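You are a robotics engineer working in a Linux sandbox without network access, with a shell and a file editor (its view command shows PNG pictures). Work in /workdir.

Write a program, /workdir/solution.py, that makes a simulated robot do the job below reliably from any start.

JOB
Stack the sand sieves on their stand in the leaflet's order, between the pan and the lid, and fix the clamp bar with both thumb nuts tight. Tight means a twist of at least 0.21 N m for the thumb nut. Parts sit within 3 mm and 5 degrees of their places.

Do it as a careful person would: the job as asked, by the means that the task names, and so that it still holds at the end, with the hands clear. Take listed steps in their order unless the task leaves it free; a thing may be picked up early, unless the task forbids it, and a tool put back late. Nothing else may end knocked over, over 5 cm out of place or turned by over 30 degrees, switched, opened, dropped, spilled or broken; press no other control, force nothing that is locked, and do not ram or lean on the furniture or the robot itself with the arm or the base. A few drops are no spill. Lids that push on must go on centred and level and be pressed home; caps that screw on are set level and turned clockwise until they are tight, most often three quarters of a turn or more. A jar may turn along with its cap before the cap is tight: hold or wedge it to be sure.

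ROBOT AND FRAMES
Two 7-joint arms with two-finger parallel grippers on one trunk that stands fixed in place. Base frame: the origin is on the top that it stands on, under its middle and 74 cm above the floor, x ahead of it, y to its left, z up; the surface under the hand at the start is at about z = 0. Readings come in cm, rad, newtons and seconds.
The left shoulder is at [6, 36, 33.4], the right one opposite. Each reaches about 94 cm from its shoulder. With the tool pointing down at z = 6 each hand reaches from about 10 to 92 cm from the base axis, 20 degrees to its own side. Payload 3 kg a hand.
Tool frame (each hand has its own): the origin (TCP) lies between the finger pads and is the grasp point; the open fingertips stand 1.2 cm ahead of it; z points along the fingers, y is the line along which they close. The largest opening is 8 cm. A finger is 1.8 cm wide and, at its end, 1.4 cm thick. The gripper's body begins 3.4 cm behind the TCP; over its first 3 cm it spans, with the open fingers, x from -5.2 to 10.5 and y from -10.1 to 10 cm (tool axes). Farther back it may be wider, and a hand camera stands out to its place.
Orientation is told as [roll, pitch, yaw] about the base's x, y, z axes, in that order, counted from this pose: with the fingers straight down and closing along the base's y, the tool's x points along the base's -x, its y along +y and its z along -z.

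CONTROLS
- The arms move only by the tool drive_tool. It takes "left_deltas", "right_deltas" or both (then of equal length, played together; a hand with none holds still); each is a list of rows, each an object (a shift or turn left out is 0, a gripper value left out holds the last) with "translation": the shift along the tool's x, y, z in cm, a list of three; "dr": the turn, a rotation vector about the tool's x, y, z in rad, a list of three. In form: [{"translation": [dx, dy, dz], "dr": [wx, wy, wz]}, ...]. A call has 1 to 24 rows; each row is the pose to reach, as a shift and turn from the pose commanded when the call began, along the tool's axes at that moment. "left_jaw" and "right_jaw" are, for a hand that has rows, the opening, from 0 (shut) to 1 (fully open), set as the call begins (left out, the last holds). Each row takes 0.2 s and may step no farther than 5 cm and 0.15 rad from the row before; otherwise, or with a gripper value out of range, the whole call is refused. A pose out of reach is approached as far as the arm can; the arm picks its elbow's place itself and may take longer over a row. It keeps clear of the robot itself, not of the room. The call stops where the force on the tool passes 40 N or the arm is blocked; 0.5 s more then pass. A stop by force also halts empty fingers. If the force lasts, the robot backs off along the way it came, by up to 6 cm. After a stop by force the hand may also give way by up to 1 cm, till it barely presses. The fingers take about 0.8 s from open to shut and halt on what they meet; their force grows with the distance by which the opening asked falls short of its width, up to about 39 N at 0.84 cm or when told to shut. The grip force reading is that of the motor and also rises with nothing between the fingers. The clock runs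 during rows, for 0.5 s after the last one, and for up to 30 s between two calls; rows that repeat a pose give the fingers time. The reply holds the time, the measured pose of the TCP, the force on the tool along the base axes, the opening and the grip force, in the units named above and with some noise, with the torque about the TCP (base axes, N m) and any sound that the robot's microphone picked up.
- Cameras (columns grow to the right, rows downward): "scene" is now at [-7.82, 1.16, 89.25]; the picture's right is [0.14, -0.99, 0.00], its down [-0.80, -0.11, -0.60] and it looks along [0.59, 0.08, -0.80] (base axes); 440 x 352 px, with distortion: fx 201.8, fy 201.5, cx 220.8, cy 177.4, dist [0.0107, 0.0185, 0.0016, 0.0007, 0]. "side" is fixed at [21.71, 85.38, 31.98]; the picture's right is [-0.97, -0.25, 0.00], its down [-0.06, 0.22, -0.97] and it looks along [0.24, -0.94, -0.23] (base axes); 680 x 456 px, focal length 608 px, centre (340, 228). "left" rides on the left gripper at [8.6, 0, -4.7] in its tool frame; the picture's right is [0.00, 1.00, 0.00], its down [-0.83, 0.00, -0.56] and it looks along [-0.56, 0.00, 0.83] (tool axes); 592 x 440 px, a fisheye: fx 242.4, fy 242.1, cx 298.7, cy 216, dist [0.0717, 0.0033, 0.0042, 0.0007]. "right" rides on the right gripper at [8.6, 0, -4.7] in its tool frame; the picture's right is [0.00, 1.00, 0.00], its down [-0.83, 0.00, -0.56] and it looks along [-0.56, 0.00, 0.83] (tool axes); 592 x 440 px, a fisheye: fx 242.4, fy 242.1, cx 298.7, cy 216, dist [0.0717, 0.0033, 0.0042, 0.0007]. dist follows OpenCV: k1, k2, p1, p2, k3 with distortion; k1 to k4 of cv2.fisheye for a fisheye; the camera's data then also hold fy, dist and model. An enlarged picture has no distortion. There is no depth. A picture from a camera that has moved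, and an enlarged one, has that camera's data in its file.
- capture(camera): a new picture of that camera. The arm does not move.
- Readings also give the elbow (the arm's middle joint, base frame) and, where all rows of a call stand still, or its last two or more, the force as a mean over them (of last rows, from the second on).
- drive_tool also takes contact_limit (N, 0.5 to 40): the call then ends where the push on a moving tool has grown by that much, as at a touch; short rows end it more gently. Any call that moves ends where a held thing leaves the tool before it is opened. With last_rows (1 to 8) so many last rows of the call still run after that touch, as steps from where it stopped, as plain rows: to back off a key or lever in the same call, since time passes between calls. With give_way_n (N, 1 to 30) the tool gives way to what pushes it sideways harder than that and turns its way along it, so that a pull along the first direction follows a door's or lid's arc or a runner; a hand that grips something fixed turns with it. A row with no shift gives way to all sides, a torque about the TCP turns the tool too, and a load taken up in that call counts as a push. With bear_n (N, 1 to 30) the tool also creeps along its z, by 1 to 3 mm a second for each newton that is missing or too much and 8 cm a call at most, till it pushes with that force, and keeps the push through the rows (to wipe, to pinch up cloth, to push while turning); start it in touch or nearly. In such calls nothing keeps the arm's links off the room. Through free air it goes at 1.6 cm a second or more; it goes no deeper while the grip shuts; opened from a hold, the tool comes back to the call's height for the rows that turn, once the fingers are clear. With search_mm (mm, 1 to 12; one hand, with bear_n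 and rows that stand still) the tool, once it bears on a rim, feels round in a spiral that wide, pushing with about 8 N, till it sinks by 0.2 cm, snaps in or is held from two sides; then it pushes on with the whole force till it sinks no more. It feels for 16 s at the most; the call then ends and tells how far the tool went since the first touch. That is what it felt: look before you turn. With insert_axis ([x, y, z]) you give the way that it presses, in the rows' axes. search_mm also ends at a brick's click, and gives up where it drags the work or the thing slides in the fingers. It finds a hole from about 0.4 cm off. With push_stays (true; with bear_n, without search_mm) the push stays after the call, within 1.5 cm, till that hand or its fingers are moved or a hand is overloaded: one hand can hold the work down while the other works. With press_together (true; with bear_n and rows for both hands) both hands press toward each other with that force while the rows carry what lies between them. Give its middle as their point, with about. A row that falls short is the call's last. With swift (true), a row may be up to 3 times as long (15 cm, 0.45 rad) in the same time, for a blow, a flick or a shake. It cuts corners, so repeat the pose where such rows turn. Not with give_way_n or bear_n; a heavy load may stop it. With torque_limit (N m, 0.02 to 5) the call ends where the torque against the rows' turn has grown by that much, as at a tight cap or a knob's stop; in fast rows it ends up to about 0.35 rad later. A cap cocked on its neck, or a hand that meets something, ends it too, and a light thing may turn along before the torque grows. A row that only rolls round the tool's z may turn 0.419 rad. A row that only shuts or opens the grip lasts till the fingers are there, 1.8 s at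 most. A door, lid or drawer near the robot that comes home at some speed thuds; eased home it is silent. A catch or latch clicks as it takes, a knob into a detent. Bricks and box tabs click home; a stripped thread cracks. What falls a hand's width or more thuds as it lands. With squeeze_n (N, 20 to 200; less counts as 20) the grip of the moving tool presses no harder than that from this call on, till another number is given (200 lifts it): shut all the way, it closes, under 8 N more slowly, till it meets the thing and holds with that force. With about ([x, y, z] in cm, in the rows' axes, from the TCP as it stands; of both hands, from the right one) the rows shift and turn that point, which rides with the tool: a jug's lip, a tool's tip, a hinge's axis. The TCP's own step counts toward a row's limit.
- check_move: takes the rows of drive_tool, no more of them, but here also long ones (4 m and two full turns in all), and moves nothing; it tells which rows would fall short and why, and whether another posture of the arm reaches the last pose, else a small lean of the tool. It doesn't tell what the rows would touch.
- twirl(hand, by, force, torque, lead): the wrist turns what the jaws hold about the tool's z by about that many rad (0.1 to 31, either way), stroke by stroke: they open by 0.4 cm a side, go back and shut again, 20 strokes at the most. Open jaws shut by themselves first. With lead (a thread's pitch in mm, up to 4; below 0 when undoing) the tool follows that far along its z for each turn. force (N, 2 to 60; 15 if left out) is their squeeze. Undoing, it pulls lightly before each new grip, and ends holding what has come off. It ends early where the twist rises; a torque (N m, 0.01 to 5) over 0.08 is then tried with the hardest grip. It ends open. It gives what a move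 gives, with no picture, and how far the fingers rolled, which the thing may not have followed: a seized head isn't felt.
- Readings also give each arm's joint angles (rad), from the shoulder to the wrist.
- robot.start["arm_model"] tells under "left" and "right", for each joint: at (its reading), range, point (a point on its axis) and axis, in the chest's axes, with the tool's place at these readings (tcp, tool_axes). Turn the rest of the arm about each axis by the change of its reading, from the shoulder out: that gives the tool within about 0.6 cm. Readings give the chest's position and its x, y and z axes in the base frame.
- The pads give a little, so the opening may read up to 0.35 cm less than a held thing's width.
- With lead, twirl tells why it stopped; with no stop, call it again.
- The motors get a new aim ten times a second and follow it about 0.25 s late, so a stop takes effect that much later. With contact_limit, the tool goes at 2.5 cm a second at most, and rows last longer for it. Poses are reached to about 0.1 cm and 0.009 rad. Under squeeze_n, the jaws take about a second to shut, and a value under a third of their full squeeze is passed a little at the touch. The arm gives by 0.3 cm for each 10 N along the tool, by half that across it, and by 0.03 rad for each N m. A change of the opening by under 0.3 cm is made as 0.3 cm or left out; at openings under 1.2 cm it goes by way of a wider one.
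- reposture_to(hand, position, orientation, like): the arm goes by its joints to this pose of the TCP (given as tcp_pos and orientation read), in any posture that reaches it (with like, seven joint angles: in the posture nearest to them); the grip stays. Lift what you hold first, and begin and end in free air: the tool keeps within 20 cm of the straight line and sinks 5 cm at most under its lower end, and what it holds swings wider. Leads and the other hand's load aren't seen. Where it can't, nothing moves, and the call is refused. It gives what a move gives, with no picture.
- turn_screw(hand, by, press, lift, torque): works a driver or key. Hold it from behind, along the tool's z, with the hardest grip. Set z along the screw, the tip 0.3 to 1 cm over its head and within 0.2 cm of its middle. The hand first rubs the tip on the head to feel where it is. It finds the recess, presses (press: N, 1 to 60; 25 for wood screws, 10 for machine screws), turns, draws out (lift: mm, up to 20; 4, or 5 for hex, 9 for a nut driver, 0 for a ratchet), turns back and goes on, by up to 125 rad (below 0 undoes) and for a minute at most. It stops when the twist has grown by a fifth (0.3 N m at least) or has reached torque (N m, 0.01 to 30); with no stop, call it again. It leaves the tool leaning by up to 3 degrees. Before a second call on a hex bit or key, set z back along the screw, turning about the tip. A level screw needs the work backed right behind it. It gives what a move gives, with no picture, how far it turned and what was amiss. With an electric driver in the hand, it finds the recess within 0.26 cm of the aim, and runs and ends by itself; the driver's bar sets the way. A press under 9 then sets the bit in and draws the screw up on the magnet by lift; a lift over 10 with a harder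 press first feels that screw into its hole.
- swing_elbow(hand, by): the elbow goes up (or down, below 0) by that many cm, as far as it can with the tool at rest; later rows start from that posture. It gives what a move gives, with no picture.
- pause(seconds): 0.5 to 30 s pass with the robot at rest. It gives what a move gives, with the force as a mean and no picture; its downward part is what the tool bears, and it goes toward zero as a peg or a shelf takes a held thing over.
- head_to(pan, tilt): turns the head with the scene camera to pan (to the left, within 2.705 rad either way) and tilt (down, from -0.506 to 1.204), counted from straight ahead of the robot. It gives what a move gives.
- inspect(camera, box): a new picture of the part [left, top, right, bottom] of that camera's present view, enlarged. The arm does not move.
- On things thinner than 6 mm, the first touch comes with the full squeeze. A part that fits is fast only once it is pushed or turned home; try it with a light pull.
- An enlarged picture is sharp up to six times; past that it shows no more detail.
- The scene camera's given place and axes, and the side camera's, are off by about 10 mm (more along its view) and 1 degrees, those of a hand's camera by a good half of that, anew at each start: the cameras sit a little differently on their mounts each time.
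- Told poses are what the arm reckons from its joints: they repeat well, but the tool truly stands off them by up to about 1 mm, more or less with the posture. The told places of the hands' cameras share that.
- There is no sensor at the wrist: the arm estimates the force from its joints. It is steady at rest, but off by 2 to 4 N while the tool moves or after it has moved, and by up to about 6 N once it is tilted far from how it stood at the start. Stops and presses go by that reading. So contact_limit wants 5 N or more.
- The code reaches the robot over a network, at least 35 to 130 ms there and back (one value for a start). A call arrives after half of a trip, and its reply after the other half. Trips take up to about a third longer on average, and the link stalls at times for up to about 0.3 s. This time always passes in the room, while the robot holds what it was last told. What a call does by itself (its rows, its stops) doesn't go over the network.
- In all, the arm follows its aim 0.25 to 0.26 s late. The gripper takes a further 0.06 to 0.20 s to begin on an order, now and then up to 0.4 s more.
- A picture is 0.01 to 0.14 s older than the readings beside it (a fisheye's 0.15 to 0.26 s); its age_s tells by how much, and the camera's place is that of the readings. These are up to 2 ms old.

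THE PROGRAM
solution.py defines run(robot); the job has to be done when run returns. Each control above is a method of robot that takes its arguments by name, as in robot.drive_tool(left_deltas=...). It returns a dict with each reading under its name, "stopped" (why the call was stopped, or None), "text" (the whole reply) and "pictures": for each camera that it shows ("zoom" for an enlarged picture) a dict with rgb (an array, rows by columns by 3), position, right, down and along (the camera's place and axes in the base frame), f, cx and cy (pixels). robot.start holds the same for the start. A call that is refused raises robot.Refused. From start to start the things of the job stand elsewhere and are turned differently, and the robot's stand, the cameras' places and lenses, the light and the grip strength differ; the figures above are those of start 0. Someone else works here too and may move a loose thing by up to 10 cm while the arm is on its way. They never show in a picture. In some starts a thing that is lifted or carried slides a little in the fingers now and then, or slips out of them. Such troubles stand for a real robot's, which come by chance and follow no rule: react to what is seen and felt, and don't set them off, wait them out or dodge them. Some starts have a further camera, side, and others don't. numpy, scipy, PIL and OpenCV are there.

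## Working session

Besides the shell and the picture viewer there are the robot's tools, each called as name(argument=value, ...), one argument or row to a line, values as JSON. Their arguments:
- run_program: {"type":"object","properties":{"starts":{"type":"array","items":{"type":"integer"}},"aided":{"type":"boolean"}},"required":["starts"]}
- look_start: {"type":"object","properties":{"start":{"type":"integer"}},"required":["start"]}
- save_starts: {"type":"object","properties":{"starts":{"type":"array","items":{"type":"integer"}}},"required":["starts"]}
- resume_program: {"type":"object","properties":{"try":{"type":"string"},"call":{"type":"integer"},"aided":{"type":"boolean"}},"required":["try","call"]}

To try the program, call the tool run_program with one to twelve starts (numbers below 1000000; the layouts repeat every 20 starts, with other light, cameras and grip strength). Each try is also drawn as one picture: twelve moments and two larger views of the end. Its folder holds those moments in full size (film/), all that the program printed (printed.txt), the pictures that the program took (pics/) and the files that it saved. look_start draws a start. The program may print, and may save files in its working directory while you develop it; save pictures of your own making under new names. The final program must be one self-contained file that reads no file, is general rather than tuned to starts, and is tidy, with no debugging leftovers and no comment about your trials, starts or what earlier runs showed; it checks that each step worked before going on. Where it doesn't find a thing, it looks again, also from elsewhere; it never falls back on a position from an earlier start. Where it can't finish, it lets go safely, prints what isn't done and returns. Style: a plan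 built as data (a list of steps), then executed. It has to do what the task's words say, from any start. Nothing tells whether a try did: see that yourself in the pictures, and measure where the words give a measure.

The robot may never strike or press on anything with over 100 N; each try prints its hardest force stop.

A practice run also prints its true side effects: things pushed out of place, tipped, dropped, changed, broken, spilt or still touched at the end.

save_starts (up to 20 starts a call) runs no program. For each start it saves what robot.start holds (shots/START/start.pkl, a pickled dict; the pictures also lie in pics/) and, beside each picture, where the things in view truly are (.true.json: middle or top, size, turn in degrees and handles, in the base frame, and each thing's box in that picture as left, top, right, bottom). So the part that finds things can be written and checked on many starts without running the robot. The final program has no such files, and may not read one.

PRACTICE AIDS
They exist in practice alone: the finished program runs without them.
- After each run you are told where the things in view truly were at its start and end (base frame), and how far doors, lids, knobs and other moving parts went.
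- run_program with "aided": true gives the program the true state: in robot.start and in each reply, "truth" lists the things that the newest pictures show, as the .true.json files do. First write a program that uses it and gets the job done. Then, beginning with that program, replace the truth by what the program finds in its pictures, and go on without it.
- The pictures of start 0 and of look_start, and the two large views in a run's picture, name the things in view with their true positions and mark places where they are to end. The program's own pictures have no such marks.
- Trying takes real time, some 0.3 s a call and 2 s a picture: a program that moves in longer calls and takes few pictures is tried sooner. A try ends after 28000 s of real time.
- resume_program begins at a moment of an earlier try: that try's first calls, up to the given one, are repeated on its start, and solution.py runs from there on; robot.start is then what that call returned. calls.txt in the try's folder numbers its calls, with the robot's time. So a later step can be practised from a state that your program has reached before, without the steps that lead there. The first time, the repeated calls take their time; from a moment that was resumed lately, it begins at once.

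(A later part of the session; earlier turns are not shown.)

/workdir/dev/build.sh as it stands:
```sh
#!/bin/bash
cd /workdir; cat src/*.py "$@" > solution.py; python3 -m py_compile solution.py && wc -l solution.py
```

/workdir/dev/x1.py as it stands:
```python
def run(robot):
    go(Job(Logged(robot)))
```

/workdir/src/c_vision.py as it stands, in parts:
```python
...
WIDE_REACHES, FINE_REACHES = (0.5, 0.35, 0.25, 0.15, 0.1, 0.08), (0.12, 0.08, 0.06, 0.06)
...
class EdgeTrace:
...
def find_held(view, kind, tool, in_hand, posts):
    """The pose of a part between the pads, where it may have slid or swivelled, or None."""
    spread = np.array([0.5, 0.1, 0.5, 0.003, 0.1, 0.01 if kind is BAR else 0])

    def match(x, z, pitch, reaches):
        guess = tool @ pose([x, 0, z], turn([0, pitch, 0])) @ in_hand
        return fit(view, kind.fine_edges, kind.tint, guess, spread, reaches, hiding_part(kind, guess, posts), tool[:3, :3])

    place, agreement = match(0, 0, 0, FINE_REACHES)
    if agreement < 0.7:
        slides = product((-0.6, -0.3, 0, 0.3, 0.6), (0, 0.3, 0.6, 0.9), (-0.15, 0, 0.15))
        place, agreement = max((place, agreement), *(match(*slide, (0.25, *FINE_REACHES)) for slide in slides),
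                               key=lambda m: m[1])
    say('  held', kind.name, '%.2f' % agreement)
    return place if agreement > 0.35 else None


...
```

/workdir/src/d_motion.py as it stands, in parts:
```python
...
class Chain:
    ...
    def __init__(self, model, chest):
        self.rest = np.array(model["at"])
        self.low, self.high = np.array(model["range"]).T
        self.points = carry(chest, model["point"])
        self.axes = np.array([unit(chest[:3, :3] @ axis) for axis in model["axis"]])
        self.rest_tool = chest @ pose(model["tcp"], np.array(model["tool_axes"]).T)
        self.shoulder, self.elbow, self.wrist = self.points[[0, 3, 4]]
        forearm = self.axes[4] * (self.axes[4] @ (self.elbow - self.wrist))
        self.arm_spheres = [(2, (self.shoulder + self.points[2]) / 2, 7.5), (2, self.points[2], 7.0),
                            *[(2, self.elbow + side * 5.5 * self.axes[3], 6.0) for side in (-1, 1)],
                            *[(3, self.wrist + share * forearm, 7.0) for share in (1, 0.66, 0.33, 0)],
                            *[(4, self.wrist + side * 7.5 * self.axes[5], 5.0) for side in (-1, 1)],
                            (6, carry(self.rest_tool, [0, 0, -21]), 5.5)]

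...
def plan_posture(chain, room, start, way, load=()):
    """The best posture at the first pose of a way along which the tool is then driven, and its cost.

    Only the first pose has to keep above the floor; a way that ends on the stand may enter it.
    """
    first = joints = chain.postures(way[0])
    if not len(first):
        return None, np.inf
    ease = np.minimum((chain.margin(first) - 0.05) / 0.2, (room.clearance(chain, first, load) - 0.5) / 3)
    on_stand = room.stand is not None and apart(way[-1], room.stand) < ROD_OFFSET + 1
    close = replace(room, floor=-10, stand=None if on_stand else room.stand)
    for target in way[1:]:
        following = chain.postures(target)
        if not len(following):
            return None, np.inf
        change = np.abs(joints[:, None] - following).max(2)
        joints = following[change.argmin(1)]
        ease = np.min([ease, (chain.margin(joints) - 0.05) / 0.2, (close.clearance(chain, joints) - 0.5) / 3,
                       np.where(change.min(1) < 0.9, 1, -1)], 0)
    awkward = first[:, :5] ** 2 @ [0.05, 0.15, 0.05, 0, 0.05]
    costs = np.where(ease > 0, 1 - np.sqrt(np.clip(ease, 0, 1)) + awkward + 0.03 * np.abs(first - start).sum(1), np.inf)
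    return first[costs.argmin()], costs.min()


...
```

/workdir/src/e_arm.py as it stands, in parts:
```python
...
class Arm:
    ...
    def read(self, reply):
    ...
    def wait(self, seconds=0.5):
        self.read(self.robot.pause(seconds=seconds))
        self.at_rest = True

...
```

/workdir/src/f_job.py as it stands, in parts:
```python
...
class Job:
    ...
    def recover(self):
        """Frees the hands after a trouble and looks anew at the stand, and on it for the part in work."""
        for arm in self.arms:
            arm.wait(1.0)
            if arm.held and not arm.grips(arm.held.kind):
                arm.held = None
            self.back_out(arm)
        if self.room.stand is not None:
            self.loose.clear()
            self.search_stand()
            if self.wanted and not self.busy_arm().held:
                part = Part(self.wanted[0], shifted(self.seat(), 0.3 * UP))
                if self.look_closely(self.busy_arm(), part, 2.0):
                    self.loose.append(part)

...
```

View /workdir/view/m.png

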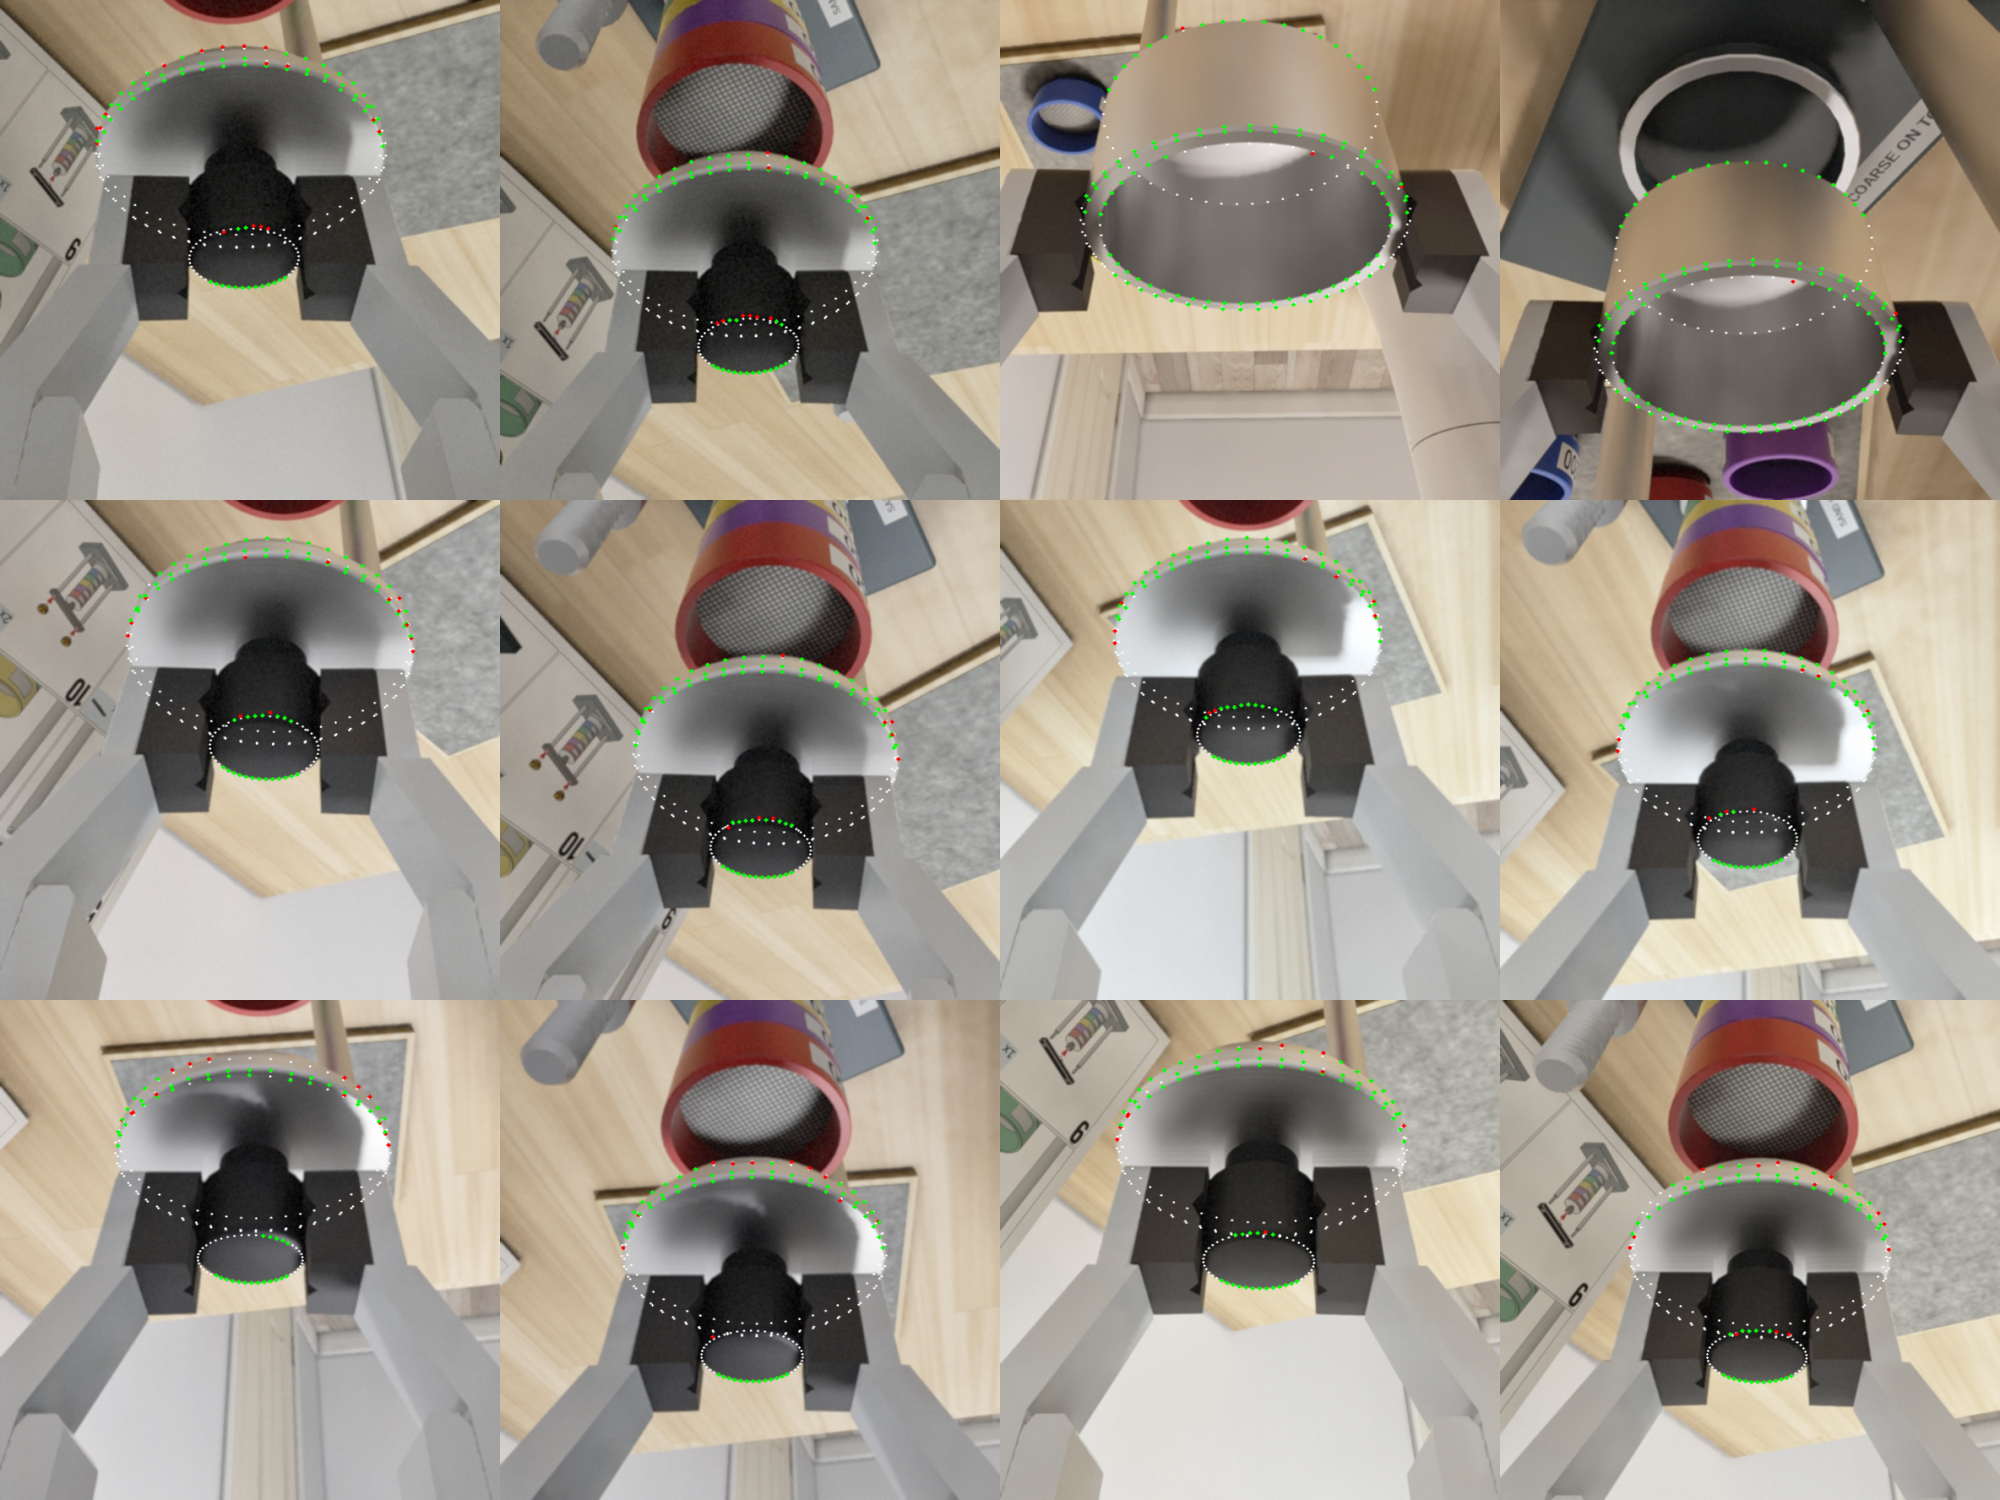

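```bash
cd /workdir && grep -n -B7 "PRINT.*blocked" runs/031_start1/log.txt | cut -c1-330 | head -34; cat dev/t_body.py | head -40; cat dev/t_plan.py
```

```text
459-702 403 pause {'seconds': 0.5} ->  []
460-703 404 capture {'camera': 'right'} ->  
461-704 405 inspect {'camera': 'right', 'box': [123, 0, 190, 65]} ->  
462-708 406 inspect {'camera': 'right', 'box': [152, 130, 285, 173]} ->  
463-711 407 reposture_to {'hand': 'right', 'position': [45.36, -43.09, 18.04], 'orientation': [-0.4, -0.0, 0.75], 'like': [0.16, -0.22, -0.41, 2.82, -1.04, 0.34, -0.05]} -> t531.4 p[45.35, -43.11, 18.06] o[-0.394, -0.004, 0.749] q[ 0.14 -0.22 -0.39  2.82 -1.02  0.34 -0.06] F[1.4, 0.5, 2.3] T[0.03, 0.36, -0.05] w6.73 g0.1 []
464-713 408 reposture_to {'hand': 'right', 'position': [25.55, -47.16, 7.7], 'orientation': [0.0, 0.0, 1.75], 'like': [0.38, 0.25, -1.14, 2.81, -2.32, -0.32, -0.15]} -> t533.9 p[25.53, -47.16, 7.66] o[-0.003, 0.002, 1.747] q[ 0.38  0.25 -1.15  2.82 -2.3  -0.32 -0.17] F[1.8, 1.1, 1.2] T[-0.1, 0.29, 0.06] w6.73 g0.1 []
465-714 409 drive_tool {'right_deltas': ([-2.43, 2.92, 1.4], [0.0, 0.0, 0.0], 2)} -> t535.2 p[24.45, -46.51, 7.21] o[-0.003, 0.002, 1.745] q[ 0.31  0.21 -1.08  2.85 -2.33 -0.27 -0.16] F[0.4, 1.9, 0.1] T[-0.13, 0.09, 0.03] w6.73 g0.0 ['stops so far: 1', "stopped in row 2 (right hand): the arm was blocked (arm near the robot's bod
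466:714 PRINT Trouble in 'put on the lid': the right hand stopped at [ 24.4 -46.5   7.2]: stopped in row 2 (right hand): the arm was blocked (arm near the robot's body); the commanded pose is now the measured one
--
485-740 428 drive_tool {'right_deltas': ([-2.42, 2.93, 1.4], [0.0, 0.0, 0.0], 2)} -> t559.0 p[22.25, -45.27, 6.31] o[0.0, 0.002, 1.745] q[ 0.1   0.15 -0.92  2.92 -2.35 -0.17 -0.2 ] F[1.8, 0.5, 1.3] T[0.2, 0.32, 0.11] w6.73 g0.1 ['stops so far: 1']
486-741 429 drive_tool {'right_deltas': ([0, 0, 0], [0], 1), 'right_jaw': 0.48} -> t560.2 p[22.25, -45.28, 6.31] o[0.0, 0.002, 1.745] q[ 0.1   0.15 -0.92  2.92 -2.35 -0.17 -0.2 ] F[1.8, 0.3, 1.0] T[0.23, 0.33, 0.1] w3.85 g0.1 ['stops so far: 1']
487-741 430 pause {'seconds': 0.5} ->  ['stops so far: 1']
488-743 431 inspect {'camera': 'right', 'box': [217, 195, 401, 331]} ->  
489-743 432 check_move {'right_deltas': ([-0.25, 0.06, 2.91], [0.0, 0.0, -0.0], 1)} ->  ['every row is in reach']
490-743 433 drive_tool {'right_deltas': ([-0.25, 0.06, 0.0], [0.0, 0.0, -0.0], 1)} -> t562.2 p[22.18, -44.97, 6.33] o[0.0, 0.002, 1.745] q[ 0.11  0.15 -0.92  2.93 -2.35 -0.17 -0.19] F[0.8, 0.1, 0.7] T[0.16, 0.12, 0.1] w3.85 g0.0 ['stops so far: 1']
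491-744 434 drive_tool {'right_deltas': ([-0.0, 0.0, 2.91], [0.0, 0.0, 0.0], 1), 'contact_limit': 10} -> t562.9 p[22.19, -44.98, 6.33] o[0.0, 0.002, 1.745] q[ 0.11  0.15 -0.92  2.93 -2.35 -0.17 -0.19] F[0.7, 0.0, 0.8] T[0.2, 0.1, 0.09] w3.85 g0.1 ['stops so far: 2', "stopped in row 1 (right hand): the arm was blocked (arm near t
492:744 PRINT Trouble in 'put on the lid': the right hand stopped at [ 22.2 -45.    6.3]: stopped in row 1 (right hand): the arm was blocked (arm near the robot's body); the commanded pose is now the measured one
--
506-760 448 inspect {'camera': 'right', 'box': [123, 0, 190, 65]} ->  
507-765 449 inspect {'camera': 'right', 'box': [153, 130, 286, 172]} ->  
508-766 450 inspect {'camera': 'right', 'box': [224, 74, 272, 123]} ->  
509-767 451 inspect {'camera': 'right', 'box': [158, 78, 202, 124]} ->  
510-770 452 reposture_to {'hand': 'right', 'position': [44.94, -42.04, 16.88], 'orientation': [-0.41, -0.02, 0.77], 'like': [0.35, -0.21, -0.61, 2.82, -1.2, 0.33, 0.09]} -> t584.1 p[44.96, -42.11, 16.84] o[-0.41, -0.016, 0.775] q[ 0.3  -0.2  -0.55  2.82 -1.2   0.32  0.09] F[1.8, 1.2, 2.3] T[0.01, 0.44, -0.08] w3.85 g0.0 ['stops 
511-771 453 reposture_to {'hand': 'right', 'position': [25.57, -47.13, 7.7], 'orientation': [0.0, 0.0, 1.75], 'like': [0.37, 0.25, -1.13, 2.81, -2.34, -0.32, -0.13]} -> t586.4 p[25.51, -47.12, 7.68] o[-0.004, 0.0, 1.747] q[ 0.38  0.25 -1.15  2.82 -2.3  -0.32 -0.17] F[1.7, 1.4, 1.9] T[-0.02, 0.26, 0.01] w3.85 g0.0 ['stops so far:
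512-772 454 drive_tool {'right_deltas': ([-2.44, 2.94, 1.4], [0.0, 0.0, 0.0], 2)} -> t587.7 p[24.42, -46.43, 7.16] o[-0.004, 0.0, 1.745] q[ 0.29  0.21 -1.06  2.85 -2.34 -0.26 -0.15] F[1.1, 1.0, 1.8] T[-0.08, 0.26, -0.05] w3.85 g0.0 ['stops so far: 3', "stopped in row 2 (right hand): the arm was blocked (arm near the robot's body
513:772 PRINT Trouble in 'put on the lid': the right hand stopped at [ 24.4 -46.4   7.2]: stopped in row 2 (right hand): the arm was blocked (arm near the robot's body); the commanded pose is now the measured one
--
526-788 467 inspect {'camera': 'right', 'box': [123, 0, 190, 65]} ->  
527-793 468 inspect {'camera': 'right', 'box': [152, 130, 285, 173]} ->  
528-794 469 inspect {'camera': 'right', 'box': [224, 75, 272, 123]} ->  
529-796 470 inspect {'camera': 'right', 'box': [158, 78, 202, 125]} ->  
530-798 471 reposture_to {'hand': 'right', 'position': [44.94, -42.11, 16.86], 'orientation': [-0.41, -0.02, 0.77], 'like': [0.36, -0.21, -0.62, 2.82, -1.21, 0.33, 0.1]} -> t607.9 p[44.95, -42.13, 16.86] o[-0.41, -0.016, 0.777] q[ 0.33 -0.21 -0.58  2.82 -1.2   0.33  0.09] F[1.1, 1.6, 2.3] T[0.03, 0.28, -0.14] w3.85 g0.1 ['stops 
531-800 472 reposture_to {'hand': 'right', 'position': [25.54, -47.17, 7.7], 'orientation': [0.0, 0.0, 1.75], 'like': [0.37, 0.25, -1.12, 2.81, -2.34, -0.32, -0.13]} -> t610.2 p[25.48, -47.15, 7.71] o[-0.002, -0.004, 1.75] q[ 0.36  0.25 -1.12  2.81 -2.33 -0.32 -0.14] F[1.8, 1.3, 1.7] T[0.08, 0.39, 0.04] w3.85 g0.1 ['stops so far
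532-801 473 drive_tool {'right_deltas': ([-2.43, 2.92, 1.4], [0.0, 0.0, 0.0], 2)} -> t611.6 p[23.89, -46.23, 7.01] o[-0.002, -0.002, 1.749] q[ 0.25  0.2  -1.03  2.86 -2.35 -0.24 -0.15] F[0.9, 1.5, -0.3] T[-0.13, 0.23, 0.02] w3.85 g0.1 ['stops so far: 4', "stopped in row 2 (right hand): the arm was blocked (arm near the robot's b
from util import *
import re
g=src(); globals().update(g)
st=pickle.load(open('/workdir/shots/1/start.pkl','rb'))
chest=pose(st['chest position'],np.array(st['chest axes']).T)
ch={s:Chain(st['arm_model'][s],chest) for s in('left','right')}
rows=[]
for f in sorted(glob.glob('/workdir/runs/*/log.txt')):
    for l in open(f):
        m=re.search(r" q\[([^\]]*)\]",l)
        if not m: continue
        side='left' if 'left' in l.split('->')[0] else 'right'
        q=np.array(m.group(1).split(),float); c=ch[side]
        if q[3]<2.7: continue
        L=c.links(q)
        C,R=c.spheres(q)
        inv=np.linalg.inv(L[0])
        P=carry(inv,C)-c.shoulder   # in link1 frame at rest
        ax=c.axes[1]; t=P@ax
        d=np.linalg.norm(P-np.clip(t,-7,7)[:,None]*ax,axis=1)-R-6
        d[:6]=99
        k=d.argmin()
        rows.append((d[k],k,t[k],np.round(d[[6,7,8,9,10]],1),'near the robot' in l,f[14:-8],side,q))
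rows.sort(key=lambda r:r[0])
seen=set()
for r in rows:
    key=(r[5],r[1],round(r[0]*2),r[4])
    if (r[0]<6 or r[4]) and key not in seen: seen.add(key); print('%.1f %d %.1f'%r[:3],*r[3:])
import sys; sys.path.insert(0,'dev')
from util import *
G=src(); globals().update(G)
def truth(s):
    T={}
    for f in glob.glob(f'shots/{s}/pics/*.true.json'):
        for t in json.load(open(f))['things']: T[(t['name'],tuple(t['centre']))]=t
    return list(T.values())
class Fake:
    class Refused(Exception): pass
def make(s):
    r=Fake(); r.start=pickle.load(open(f'shots/{s}/start.pkl','rb')); j=Job(r); T=truth(s); N={t['name']:t for t in T}
    j.worst=99
    def patch(a):
        def swing(q,target=None):
            path=np.linspace(a.joints,q,15); c,rr=a.chain.spheres(path); j.worst=min(j.worst,(c[...,1]-rr).min()-j.room.right+WALL_MARGIN)
            a.joints=q; a.tool=a.aim=a.chain.tool(q); a.parked=False
        def glide(t,l=0):
            P=a.chain.postures(t); a.joints=P[np.linalg.norm(P-a.joints,axis=1).argmin()]; a.tool=a.aim=t
        a.swing=swing; a.glide=glide
    for a in j.arms: patch(a)
    j.truth=T
    j.true_stand=level(N['sieve stand']['centre'][:2]+[0],np.radians(N['sieve stand']['yaw']))
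    j.true_leaflet=level(N['sieve leaflet']['centre'][:2]+[0],np.radians(N['sieve leaflet']['yaw']+90))@pose([-9.65,0,0])
    return j
KINDS={'sieve pan':PAN,'sieve lid':LID,'clamp bar':BAR,'thumb nut':NUT,**{k.name:k for k in SIEVES.values()}}
if __name__=='__main__':
  for s in map(int,sys.argv[1:]):
    t0=time.time(); j=make(s); j.clear_hands(); out=[]
    out.append('leaf'+''.join(str(int(j.visit(j.right,downward((40,y,36),np.pi)@pose(axes=turn([0,-0.6,0]))))) for y in(-6,-22,10)))
    j.room.leaflet=j.true_leaflet; out.append('st%d'%j.visit(j.right,downward((38,-4,33),np.pi)))
    j.room.stand,j.room.floor=j.true_stand,TRAVEL_FLOOR; middle=j.true_stand[:3,3]
    j.stud_sides=(1,-1) if carry(np.linalg.inv(j.true_stand),j.right.chain.shoulder)[0]>0 else (-1,1)
    for arm in j.arms:
        inward=np.arctan2(*(arm.chain.shoulder-middle)[1::-1])
        out.append('cal'+''.join(str(int(j.visit(arm,downward(middle+turn(UP*inward)@[n,-a*arm.sign,z],inward+np.radians(h)*arm.sign)))) for h,n,a,z in CALIBRATION_VIEWS))
        out.append('look'+''.join(str(int(j.visit(arm,downward((x,y*arm.sign,28),np.radians(h)*arm.sign)))) for x,y,h in LOOKOUTS))
    for t in j.truth:
        K=KINDS.get(t['name'])
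        if K: j.loose.append(Part(K,level(t['centre'][:2]+[K.lying_top],np.radians(t['yaw'])),K in SIEVES.values()))
    while j.wanted:
        K=j.wanted[0]
        try:
            arm,part,q,way=j.plan_grasp(K); j.follow(arm,q,way); j.back_out(arm); j.loose.remove(part)
            arm.held=part; part.in_hand=np.linalg.inv(way[-1])@part.pose; j.hover(arm,j.seat(),K); arm.held=None
            out.append(K.name[:3]+arm.side[0].upper()+('%.1f'%arm.chain.roll_room(arm.joints) if K is NUT else ''))
        except Trouble as e: out.append('!!'+str(e)); arm.held=None
        j.wanted.pop(0)
        if K is not NUT: j.stack.append(K)
    print(s,'walls %.0f %.0f %.0f'%(j.room.right,j.room.left,j.room.front),*out,'wallgap %.1f'%j.worst,'%.0fs'%(time.time()-t0),flush=True)
```

```bash
cd /workdir && python3 - <<'E'
p='src/c_vision.py'; s=open(p).read()
s=s.replace('''        place, agreement = max((place, agreement), *(match(*slide, (0.25, *FINE_REACHES)) for slide in slides),
                               key=lambda m: m[1])
''','''        slid = max((match(*slide, (0.25, *FINE_REACHES)) for slide in slides), key=lambda m: m[1])
        place, agreement = slid if slid[1] > agreement + 0.08 else (place, agreement)
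''')
open(p,'w').write(s)
p='src/d_motion.py'; s=open(p).read()
s=s.replace('''        self.shoulder, self.elbow, self.wrist = self.points[[0, 3, 4]]
''','''        self.shoulder, self.elbow, self.wrist = self.points[[0, 3, 4]]
        self.shunned = []           # postures in which something has gone wrong
''')
s=s.replace('''    awkward = first[:, :5] ** 2 @ [0.05, 0.15, 0.05, 0, 0.05]
''','''    awkward = first[:, :5] ** 2 @ [0.05, 0.15, 0.05, 0, 0.05]
    awkward += sum(1.2 * np.exp(-np.sum((joints - shunned) ** 2, 1)) for shunned in chain.shunned)
''')
open(p,'w').write(s)
p='src/f_job.py'; s=open(p).read()
s=s.replace('''            arm.wait(1.0)
            if arm.held and not''','''            arm.wait(1.0)
            if not arm.parked:
                arm.chain.shunned.append(arm.joints)
            if arm.held and not''')
open(p,'w').write(s)
E
dev/build.sh dev/logger.py dev/x1.py
```

```text
1571 solution.py
```

run_program(
  starts=[1,13,0,6,8,10,11,12,14,15],
)

```text
start 1: the program ran to its end; ended at 1077 s after 589 calls; force stops 0; side effects: none; picture: runs/032_start1/film.png
truly, at the start (base frame, cm): sieve stand middle [24.2, -8.8, 9.6], turned -121.0 degrees; sieve pan middle [25.9, -31.9, 2.1], turned 169.0 degrees; blue sieve middle [35.6, 10.9, 2.2], turned -85.0 degrees; green sieve middle [21.4, 24.2, 2.2], turned -85.0 degrees; yellow sieve middle [34.3, 25.9, 2.2], turned -85.0 degrees; purple sieve middle [22.6, 10.2, 2.2], turned -85.0 degrees; red sieve middle [29.0, 17.9, 2.2], turned -85.0 degrees; sieve lid middle [22.2, -45.2, 2.3], turned 163.0 degrees; clamp bar middle [38.4, -39.6, 2.3], turned -93.0 degrees; thumb nut middle [31.9, -34.8, 1.7], turned -93.0 degrees; thumb nut middle [31.4, -43.8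, 1.7], turned -93.0 degrees; sieve leaflet middle [56.3, -10.6, 13.3], turned -93.0 degrees; clamp board middle [30.4, -39.2, 1.0], turned -93.0 degrees
truly, at the end (base frame, cm): sieve stand middle [23.6, -8.8, 9.6], turned -122.0 degrees; sieve pan middle [23.7, -8.8, 3.3], turned -48.0 degrees; blue sieve middle [23.6, -8.8, 5.2], turned -121.0 degrees; green sieve middle [23.6, -8.8, 7.2], turned 58.0 degrees; yellow sieve middle [23.6, -8.8, 9.1], turned 58.0 degrees; purple sieve middle [23.6, -8.8, 11.1], turned -123.0 degrees; red sieve middle [23.6, -8.8, 13.1], turned -123.0 degrees; sieve lid middle [23.6, -8.9, 15.2], turned 172.0 degrees; clamp bar middle [23.6, -8.7, 17.3], turned 58.0 degrees; thumb nut middle [20.4, -13.8, 18.8], turned -168.0 degrees; thumb nut middle [26.8, -3.7, 18.8], turned -62.0 degrees
682 Trouble in 'put on the lid': the right hand stopped at [ 24.2 -46.4   7.2]: stopped in row 2 (right hand): the arm was blocked (arm near the robot's body); the commanded pose is now the measured one
769 Trouble in 'put on the lid': the lid does not sit square on the stand
1629 done 585

start 13: the program ran to its end; ended at 667 s after 527 calls; force stops 0; side effects: none; picture: runs/032_start13/film.png
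truly, at the start (base frame, cm): sieve stand middle [25.0, -7.3, 9.6], turned -91.0 degrees; sieve pan middle [25.0, -23.8, 2.1], turned -6.0 degrees; blue sieve middle [35.7, 15.7, 2.2], turned -99.0 degrees; green sieve middle [25.2, 32.1, 2.2], turned -99.0 degrees; yellow sieve middle [38.1, 30.6, 2.2], turned -99.0 degrees; purple sieve middle [22.9, 18.3, 2.2], turned -99.0 degrees; red sieve middle [31.0, 24.1, 2.2], turned -99.0 degrees; sieve lid middle [22.7, -35.8, 2.3], turned -93.0 degrees; clamp bar middle [38.6, -29.1, 2.3], turned 103.0 degrees; thumb nut middle [31.4, -25.1, 1.7], turned -39.0 degrees; thumb nut middle [30.1, -34.7, 1.7], turned -93.0 degrees; sieve leaflet middle [56.5, -9.6, 13.3], turned -91.0 degrees; clamp board middle [29.0, -30.1, 1.0], turned -93.0 degrees; sieve board middle [31.0, 24.1, 0.5], turned -99.0 degrees
truly, at the end (base frame, cm): sieve stand middle [25.0, -7.3, 9.6], turned -91.0 degrees; sieve pan middle [25.0, -7.3, 3.3], turned -142.0 degrees; blue sieve middle [37.4, -7.4, 1.3], turned 119.0 degrees; green sieve middle [25.2, 32.1, 2.2], turned -99.0 degrees; yellow sieve middle [38.1, 30.6, 2.2], turned -99.0 degrees; purple sieve middle [22.9, 18.3, 2.2], turned -99.0 degrees; red sieve middle [31.0, 24.1, 2.2], turned -99.0 degrees; sieve lid middle [22.7, -35.8, 2.3], turned -93.0 degrees; clamp bar middle [38.6, -29.1, 2.3], turned 103.0 degrees; thumb nut middle [31.4, -25.1, 1.7], turned -39.0 degrees; thumb nut middle [30.1, -34.7, 1.7], turned -93.0 degrees
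  return _methods._mean(a, axis=axis, dtype=dtype,
  ret = ret.dtype.type(ret / rcount)
93 Trouble in 'calibrate the left hand's camera': the left camera's views of the stand do not agree
167 Trouble in 'calibrate the left hand's camera': the left camera's views of the stand do not agree
325 Trouble in 'set the pan on the stand': the right arm stopped at [ 42.2 -22.9  16.5]: stopped (right hand): the arm was blocked (arm near the robot's body); the commanded pose is now the measured one
478 Trouble in 'stack the leaflet's sieve no. 1': the left arm stopped at [34.9 -3.1 25.8]: stopped (left hand): the held thing left the tool; the commanded pose is now the measured one
596 Trouble in 'stack the leaflet's sieve no. 1': the blue sieve is nowhere to be seen
708 Trouble in 'stack the leaflet's sieve no. 1': the blue sieve is nowhere to be seen
844 Trouble in 'stack the leaflet's sieve no. 1': the blue sieve is nowhere to be seen
972 Trouble in 'stack the leaflet's sieve no. 1': the blue sieve is nowhere to be seen
977 Not done from 6 stack the leaflet's sieve no. 1

start 0: the program ran to its end; ended at 1118 s after 611 calls; force stops 0; side effects: none; picture: runs/032_start0/film.png
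truly, at the start (base frame, cm): sieve stand middle [34.8, 1.3, 9.6], turned -100.0 degrees; sieve pan middle [27.3, -26.3, 2.1], turned -69.0 degrees; blue sieve middle [45.4, 20.8, 2.2], turned -17.0 degrees; green sieve middle [31.1, 34.3, 2.2], turned -92.0 degrees; yellow sieve middle [43.5, 35.7, 2.2], turned -150.0 degrees; purple sieve middle [30.5, 20.3, 2.2], turned -92.0 degrees; red sieve middle [37.8, 27.0, 2.2], turned -92.0 degrees; sieve lid middle [31.6, -37.5, 2.3], turned -69.0 degrees; clamp bar middle [42.6, -26.9, 2.3], turned -69.0 degrees; thumb nut middle [34.7, -25.1, 1.7], turned -69.0 degrees; thumb nut middle [39.0, -33.6, 1.7], turned -152.0 degrees; sieve leaflet middle [62.6, -6.5, 13.3], turned -90.0 degrees; clamp board middle [35.1, -29.8, 1.0], turned -69.0 degrees; sieve board middle [37.8, 27.0, 0.5], turned -92.0 degrees
truly, at the end (base frame, cm): sieve stand middle [34.7, 1.3, 9.6], turned -100.0 degrees; sieve pan middle [34.7, 1.2, 3.3], turned 127.0 degrees; blue sieve middle [34.7, 1.2, 5.2], turned -101.0 degrees; green sieve middle [34.7, 1.2, 7.2], turned 81.0 degrees; yellow sieve middle [34.7, 1.2, 9.1], turned -100.0 degrees; purple sieve middle [34.7, 1.2, 11.1], turned 79.0 degrees; red sieve middle [34.7, 1.2, 13.1], turned -101.0 degrees; sieve lid middle [34.6, 1.3, 15.2], turned -178.0 degrees; clamp bar middle [34.7, 1.3, 17.3], turned 79.0 degrees; thumb nut middle [35.8, 7.2, 18.8], turned 169.0 degrees; thumb nut middle [33.6, -4.6, 18.8], turned -137.0 degrees
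  return _methods._mean(a, axis=axis, dtype=dtype,
  ret = ret.dtype.type(ret / rcount)
85 Trouble in 'calibrate the left hand's camera': the left camera's views of the stand do not agree
155 Trouble in 'calibrate the left hand's camera': the left camera's views of the stand do not agree
1651 done 602

start 6: the program ran to its end; ended at 991 s after 528 calls; force stops 0; side effects: none; picture: runs/032_start6/film.png
truly, at the start (base frame, cm): sieve stand middle [36.6, 1.0, 9.6], turned -63.0 degrees; sieve pan middle [28.5, -25.2, 2.1], turned -77.0 degrees; blue sieve middle [42.6, 20.5, 2.2], turned -80.0 degrees; green sieve middle [27.3, 32.5, 2.2], turned -80.0 degrees; yellow sieve middle [38.8, 34.5, 2.2], turned 95.0 degrees; purple sieve middle [29.8, 18.7, 2.2], turned -80.0 degrees; red sieve middle [35.4, 26.8, 2.2], turned -80.0 degrees; sieve lid middle [31.3, -36.9, 2.3], turned -77.0 degrees; clamp bar middle [43.5, -27.8, 2.3], turned -77.0 degrees; thumb nut middle [36.0, -24.9, 1.7], turned -77.0 degrees; thumb nut middle [38.1, -33.7, 1.7], turned -77.0 degrees; sieve leaflet middle [62.4, 12.3, 13.3], turned -91.0 degrees; clamp board middle [35.8, -29.6, 1.0], turned -77.0 degrees; sieve board middle [35.4, 26.8, 0.5], turned -80.0 degrees
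truly, at the end (base frame, cm): sieve stand middle [36.6, 1.0, 9.6], turned -62.0 degrees; sieve pan middle [36.6, 0.9, 3.3], turned 30.0 degrees; blue sieve middle [36.6, 0.9, 5.2], turned -62.0 degrees; green sieve middle [36.6, 0.9, 7.2], turned 119.0 degrees; yellow sieve middle [36.6, 0.9, 9.1], turned -63.0 degrees; purple sieve middle [36.6, 0.9, 11.1], turned 119.0 degrees; red sieve middle [36.6, 0.9, 13.1], turned 118.0 degrees; sieve lid middle [36.6, 0.9, 15.2], turned -147.0 degrees; clamp bar middle [36.6, 1.0, 17.3], turned -62.0 degrees; thumb nut middle [33.8, 6.3, 18.8], turned 40.0 degrees; thumb nut middle [39.3, -4.4, 18.8], turned -44.0 degrees
  return _methods._mean(a, axis=axis, dtype=dtype,
  ret = ret.dtype.type(ret / rcount)
1547 done 516

start 8: the program ran to its end; ended at 1064 s after 588 calls; force stops 0; side effects: none; picture: runs/032_start8/film.png
truly, at the start (base frame, cm): sieve stand middle [30.1, 4.2, 9.6], turned 39.0 degrees; sieve pan middle [22.4, -21.6, 2.1], turned -67.0 degrees; blue sieve middle [38.2, 24.2, 2.2], turned -163.0 degrees; green sieve middle [25.3, 37.8, 2.2], turned -98.0 degrees; yellow sieve middle [38.3, 36.5, 2.2], turned -98.0 degrees; purple sieve middle [23.4, 23.9, 2.2], turned -98.0 degrees; red sieve middle [31.3, 29.9, 2.2], turned -98.0 degrees; sieve lid middle [27.0, -32.7, 2.3], turned -67.0 degrees; clamp bar middle [37.7, -21.7, 2.3], turned -67.0 degrees; thumb nut middle [29.7, -20.2, 1.7], turned -67.0 degrees; thumb nut middle [33.2, -28.5, 1.7], turned -67.0 degrees; sieve leaflet middle [58.1, 5.1, 13.3], turned -90.0 degrees; sieve board middle [31.3, 29.9, 0.5], turned -98.0 degrees; clamp board middle [30.3, -24.8, 1.0], turned -67.0 degrees
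truly, at the end (base frame, cm): sieve stand middle [30.1, 4.1, 9.6], turned 39.0 degrees; sieve pan middle [30.1, 4.1, 3.3], turned 63.0 degrees; blue sieve middle [30.2, 4.1, 5.2], turned -149.0 degrees; green sieve middle [30.2, 4.1, 7.2], turned 38.0 degrees; yellow sieve middle [30.2, 4.1, 9.1], turned -141.0 degrees; purple sieve middle [30.2, 4.0, 11.1], turned 76.0 degrees; red sieve middle [30.2, 4.0, 13.1], turned 39.0 degrees; sieve lid middle [30.1, 4.1, 15.2], turned 116.0 degrees; clamp bar middle [30.1, 4.2, 17.3], turned 39.0 degrees; thumb nut middle [25.4, 0.4, 18.8], turned -75.0 degrees; thumb nut middle [34.8, 7.9, 18.8], turned 129.0 degrees
521 Trouble in 'stack the leaflet's sieve no. 4': the left arm fell short of [24.  29.6  6.3]
1563 done 582

start 10: the program ran to its end; ended at 1039 s after 544 calls; force stops 0; side effects: none; picture: runs/032_start10/film.png
truly, at the start (base frame, cm): sieve stand middle [24.7, 1.2, 9.6], turned 120.0 degrees; sieve pan middle [24.9, -20.7, 2.1], turned -82.0 degrees; blue sieve middle [36.3, 21.0, 2.2], turned -96.0 degrees; green sieve middle [25.0, 36.8, 2.2], turned -96.0 degrees; yellow sieve middle [37.9, 35.9, 2.2], turned -96.0 degrees; purple sieve middle [23.4, 22.9, 2.2], turned -96.0 degrees; red sieve middle [31.2, 29.1, 2.2], turned -96.0 degrees; sieve lid middle [26.6, -32.6, 2.3], turned -82.0 degrees; clamp bar middle [39.6, -24.7, 2.3], turned -82.0 degrees; thumb nut middle [33.6, -20.7, 1.7], turned -108.0 degrees; thumb nut middle [33.7, -30.1, 1.7], turned -82.0 degrees; sieve leaflet middle [57.5, -2.3, 13.3], turned -90.0 degrees; sieve board middle [31.2, 29.1, 0.5], turned -96.0 degrees; clamp board middle [31.7, -25.8, 1.0], turned -82.0 degrees
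truly, at the end (base frame, cm): sieve stand middle [24.7, 1.2, 9.6], turned 120.0 degrees; sieve pan middle [24.7, 1.2, 3.3], turned 145.0 degrees; blue sieve middle [24.8, 1.2, 5.2], turned -60.0 degrees; green sieve middle [24.8, 1.1, 7.2], turned 112.0 degrees; yellow sieve middle [24.8, 1.1, 9.1], turned 119.0 degrees; purple sieve middle [24.8, 1.1, 11.1], turned 119.0 degrees; red sieve middle [24.8, 1.1, 13.1], turned -60.0 degrees; sieve lid middle [24.7, 1.1, 15.2], turned 117.0 degrees; clamp bar middle [24.7, 1.2, 17.3], turned -61.0 degrees; thumb nut middle [27.7, -4.1, 18.8], turned -103.0 degrees; thumb nut middle [21.7, 6.4, 18.8], turned -134.0 degrees
1625 done 540

start 11: the program ran to its end; ended at 1073 s after 576 calls; force stops 0; side effects: none; picture: runs/032_start11/film.png
truly, at the start (base frame, cm): sieve stand middle [32.7, -1.0, 9.6], turned -101.0 degrees; sieve pan middle [28.7, -21.1, 2.1], turned -81.0 degrees; blue sieve middle [43.1, 20.6, 2.2], turned -86.0 degrees; green sieve middle [28.2, 32.6, 2.2], turned -31.0 degrees; yellow sieve middle [43.7, 34.1, 2.2], turned 9.0 degrees; purple sieve middle [30.1, 20.1, 2.2], turned -86.0 degrees; red sieve middle [36.5, 27.6, 2.2], turned -86.0 degrees; sieve lid middle [29.8, -34.0, 2.3], turned 9.0 degrees; clamp bar middle [43.4, -25.0, 2.3], turned -81.0 degrees; thumb nut middle [36.1, -21.5, 1.7], turned -81.0 degrees; thumb nut middle [37.5, -30.4, 1.7], turned -81.0 degrees; sieve leaflet middle [62.7, -0.6, 13.3], turned -91.0 degrees; sieve board middle [36.5, 27.6, 0.5], turned -86.0 degrees; clamp board middle [35.5, -26.2, 1.0], turned -81.0 degrees
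truly, at the end (base frame, cm): sieve stand middle [32.7, -1.0, 9.6], turned -102.0 degrees; sieve pan middle [32.7, -1.0, 3.3], turned 154.0 degrees; blue sieve middle [32.7, -1.0, 5.2], turned -102.0 degrees; green sieve middle [32.7, -1.0, 7.2], turned 73.0 degrees; yellow sieve middle [32.7, -1.1, 9.1], turned -101.0 degrees; purple sieve middle [32.6, -1.1, 11.1], turned 82.0 degrees; red sieve middle [32.6, -1.1, 13.1], turned -103.0 degrees; sieve lid middle [32.6, -1.1, 15.2], turned -161.0 degrees; clamp bar middle [32.8, -1.0, 17.3], turned -102.0 degrees; thumb nut middle [31.4, -6.9, 18.8], turned 33.0 degrees; thumb nut middle [33.9, 4.8, 18.8], turned -24.0 degrees
429 Trouble in 'stack the leaflet's sieve no. 3': the left hand stopped at [43.6 34.2 10.5]: stopped in row 3 (left hand): the held thing left the tool; the commanded pose is now the measured one
794 Trouble in 'lay the clamp bar over the studs': the clamp bar does not sit square on the stand
1670 done 567

start 12: the program ran to its end; ended at 1129 s after 530 calls; force stops 0; side effects: none; picture: runs/032_start12/film.png
truly, at the start (base frame, cm): sieve stand middle [33.7, 1.8, 9.6], turned -91.0 degrees; sieve pan middle [30.2, -23.0, 2.1], turned -92.0 degrees; blue sieve middle [43.0, 19.3, 2.2], turned -94.0 degrees; green sieve middle [31.2, 34.8, 2.2], turned -94.0 degrees; yellow sieve middle [46.0, 32.2, 2.2], turned -77.0 degrees; purple sieve middle [30.1, 20.8, 2.2], turned -94.0 degrees; red sieve middle [37.6, 27.3, 2.2], turned -94.0 degrees; sieve lid middle [29.7, -35.0, 2.3], turned -92.0 degrees; clamp bar middle [43.9, -29.6, 2.3], turned -92.0 degrees; thumb nut middle [37.4, -24.8, 1.7], turned -92.0 degrees; thumb nut middle [37.1, -33.8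, 1.7], turned -92.0 degrees; sieve leaflet middle [63.0, -0.5, 13.3], turned -90.0 degrees; sieve board middle [37.6, 27.3, 0.5], turned -94.0 degrees
truly, at the end (base frame, cm): sieve stand middle [33.7, 1.6, 9.6], turned -94.0 degrees; sieve pan middle [33.7, 1.6, 3.3], turned 105.0 degrees; blue sieve middle [33.6, 1.6, 5.2], turned -93.0 degrees; green sieve middle [33.7, 1.6, 7.2], turned 87.0 degrees; yellow sieve middle [33.6, 1.6, 9.1], turned -94.0 degrees; purple sieve middle [33.7, 1.5, 11.1], turned 86.0 degrees; red sieve middle [33.7, 1.5, 13.1], turned -94.0 degrees; sieve lid middle [33.7, 1.5, 15.2], turned 106.0 degrees; clamp bar middle [33.6, 1.6, 17.3], turned -94.0 degrees; thumb nut middle [33.3, -4.4, 18.8], turned -97.0 degrees; thumb nut middle [34.0, 7.6, 18.8], turned 78.0 degrees
1723 done 526

start 14: the program ran to its end; ended at 975 s after 522 calls; force stops 0; side effects: none; picture: runs/032_start14/film.png
truly, at the start (base frame, cm): sieve stand middle [37.4, 2.7, 9.6], turned -74.0 degrees; sieve pan middle [30.6, -17.8, 2.1], turned -101.0 degrees; blue sieve middle [43.7, 26.1, 2.2], turned -95.0 degrees; green sieve middle [32.2, 41.8, 2.2], turned -95.0 degrees; yellow sieve middle [45.1, 41.1, 2.2], turned -95.0 degrees; purple sieve middle [30.8, 27.9, 2.2], turned -95.0 degrees; red sieve middle [38.5, 34.2, 2.2], turned -95.0 degrees; sieve lid middle [28.3, -29.5, 2.3], turned -101.0 degrees; clamp bar middle [43.2, -26.4, 2.3], turned -101.0 degrees; thumb nut middle [37.2, -22.1, 1.7], turned -85.0 degrees; thumb nut middle [35.7, -29.5, 1.7], turned -101.0 degrees; sieve board middle [38.5, 34.2, 0.5], turned -95.0 degrees; sieve leaflet middle [63.0, 4.5, 13.3], turned -90.0 degrees;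 clamp board middle [35.4, -24.8, 1.0], turned -101.0 degrees
truly, at the end (base frame, cm): sieve stand middle [37.4, 2.6, 9.6], turned -74.0 degrees; sieve pan middle [37.4, 2.7, 3.3], turned -1.0 degrees; blue sieve middle [37.4, 2.6, 5.2], turned -73.0 degrees; green sieve middle [37.5, 2.6, 7.2], turned -74.0 degrees; yellow sieve middle [37.5, 2.5, 9.1], turned 90.0 degrees; purple sieve middle [37.5, 2.5, 11.1], turned 105.0 degrees; red sieve middle [37.5, 2.5, 13.1], turned 106.0 degrees; sieve lid middle [37.4, 2.5, 15.2], turned 118.0 degrees; clamp bar middle [37.5, 2.7, 17.3], turned -74.0 degrees; thumb nut middle [39.0, -3.2, 18.8], turned -72.0 degrees; thumb nut middle [35.8, 8.4, 18.8], turned 122.0 degrees
1553 done 515

start 15: the program ran to its end; ended at 1054 s after 554 calls; force stops 0; side effects: none; picture: runs/032_start15/film.png
truly, at the start (base frame, cm): sieve stand middle [32.8, -2.6, 9.6], turned -97.0 degrees; sieve pan middle [30.0, -21.6, 2.1], turned -99.0 degrees; blue sieve middle [42.1, 15.8, 2.2], turned -98.0 degrees; green sieve middle [31.1, 31.9, 2.2], turned -98.0 degrees; yellow sieve middle [44.1, 30.7, 2.2], turned -98.0 degrees; purple sieve middle [29.3, 18.1, 2.2], turned -98.0 degrees; red sieve middle [37.1, 24.1, 2.2], turned -98.0 degrees; sieve lid middle [26.7, -33.4, 2.3], turned -109.0 degrees; clamp bar middle [42.8, -29.8, 2.3], turned -99.0 degrees; thumb nut middle [37.0, -24.2, 1.7], turned -99.0 degrees; thumb nut middle [35.5, -33.1, 1.7], turned -99.0 degrees; sieve leaflet middle [61.9, 2.6, 13.3], turned -90.0 degrees; sieve board middle [37.1, 24.1, 0.5], turned -98.0 degrees; clamp board middle [34.9, -28.5, 1.0], turned -99.0 degrees
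truly, at the end (base frame, cm): sieve stand middle [32.8, -2.6, 9.6], turned -97.0 degrees; sieve pan middle [32.8, -2.6, 3.3], turned 99.0 degrees; blue sieve middle [32.7, -2.5, 5.2], turned -96.0 degrees; green sieve middle [32.7, -2.6, 7.2], turned 84.0 degrees; yellow sieve middle [32.7, -2.6, 9.1], turned -98.0 degrees; purple sieve middle [32.8, -2.7, 11.1], turned 82.0 degrees; red sieve middle [32.8, -2.7, 13.1], turned -98.0 degrees; sieve lid middle [32.8, -2.7, 15.2], turned 45.0 degrees; clamp bar middle [32.8, -2.6, 17.3], turned -97.0 degrees; thumb nut middle [32.0, -8.6, 18.8], turned -98.0 degrees; thumb nut middle [33.5, 3.3, 18.8], turned 139.0 degrees
  return _methods._mean(a, axis=axis, dtype=dtype,
  ret = ret.dtype.type(ret / rcount)
215 Trouble in 'set the pan on the stand': the right hand stopped at [ 30.1 -21.6   4.5]: stopped in row 3 (right hand): the force on the tool changed by as much as was asked; the commanded pose now lies on the row's line, as far along as the tool got
1581 done 549
```

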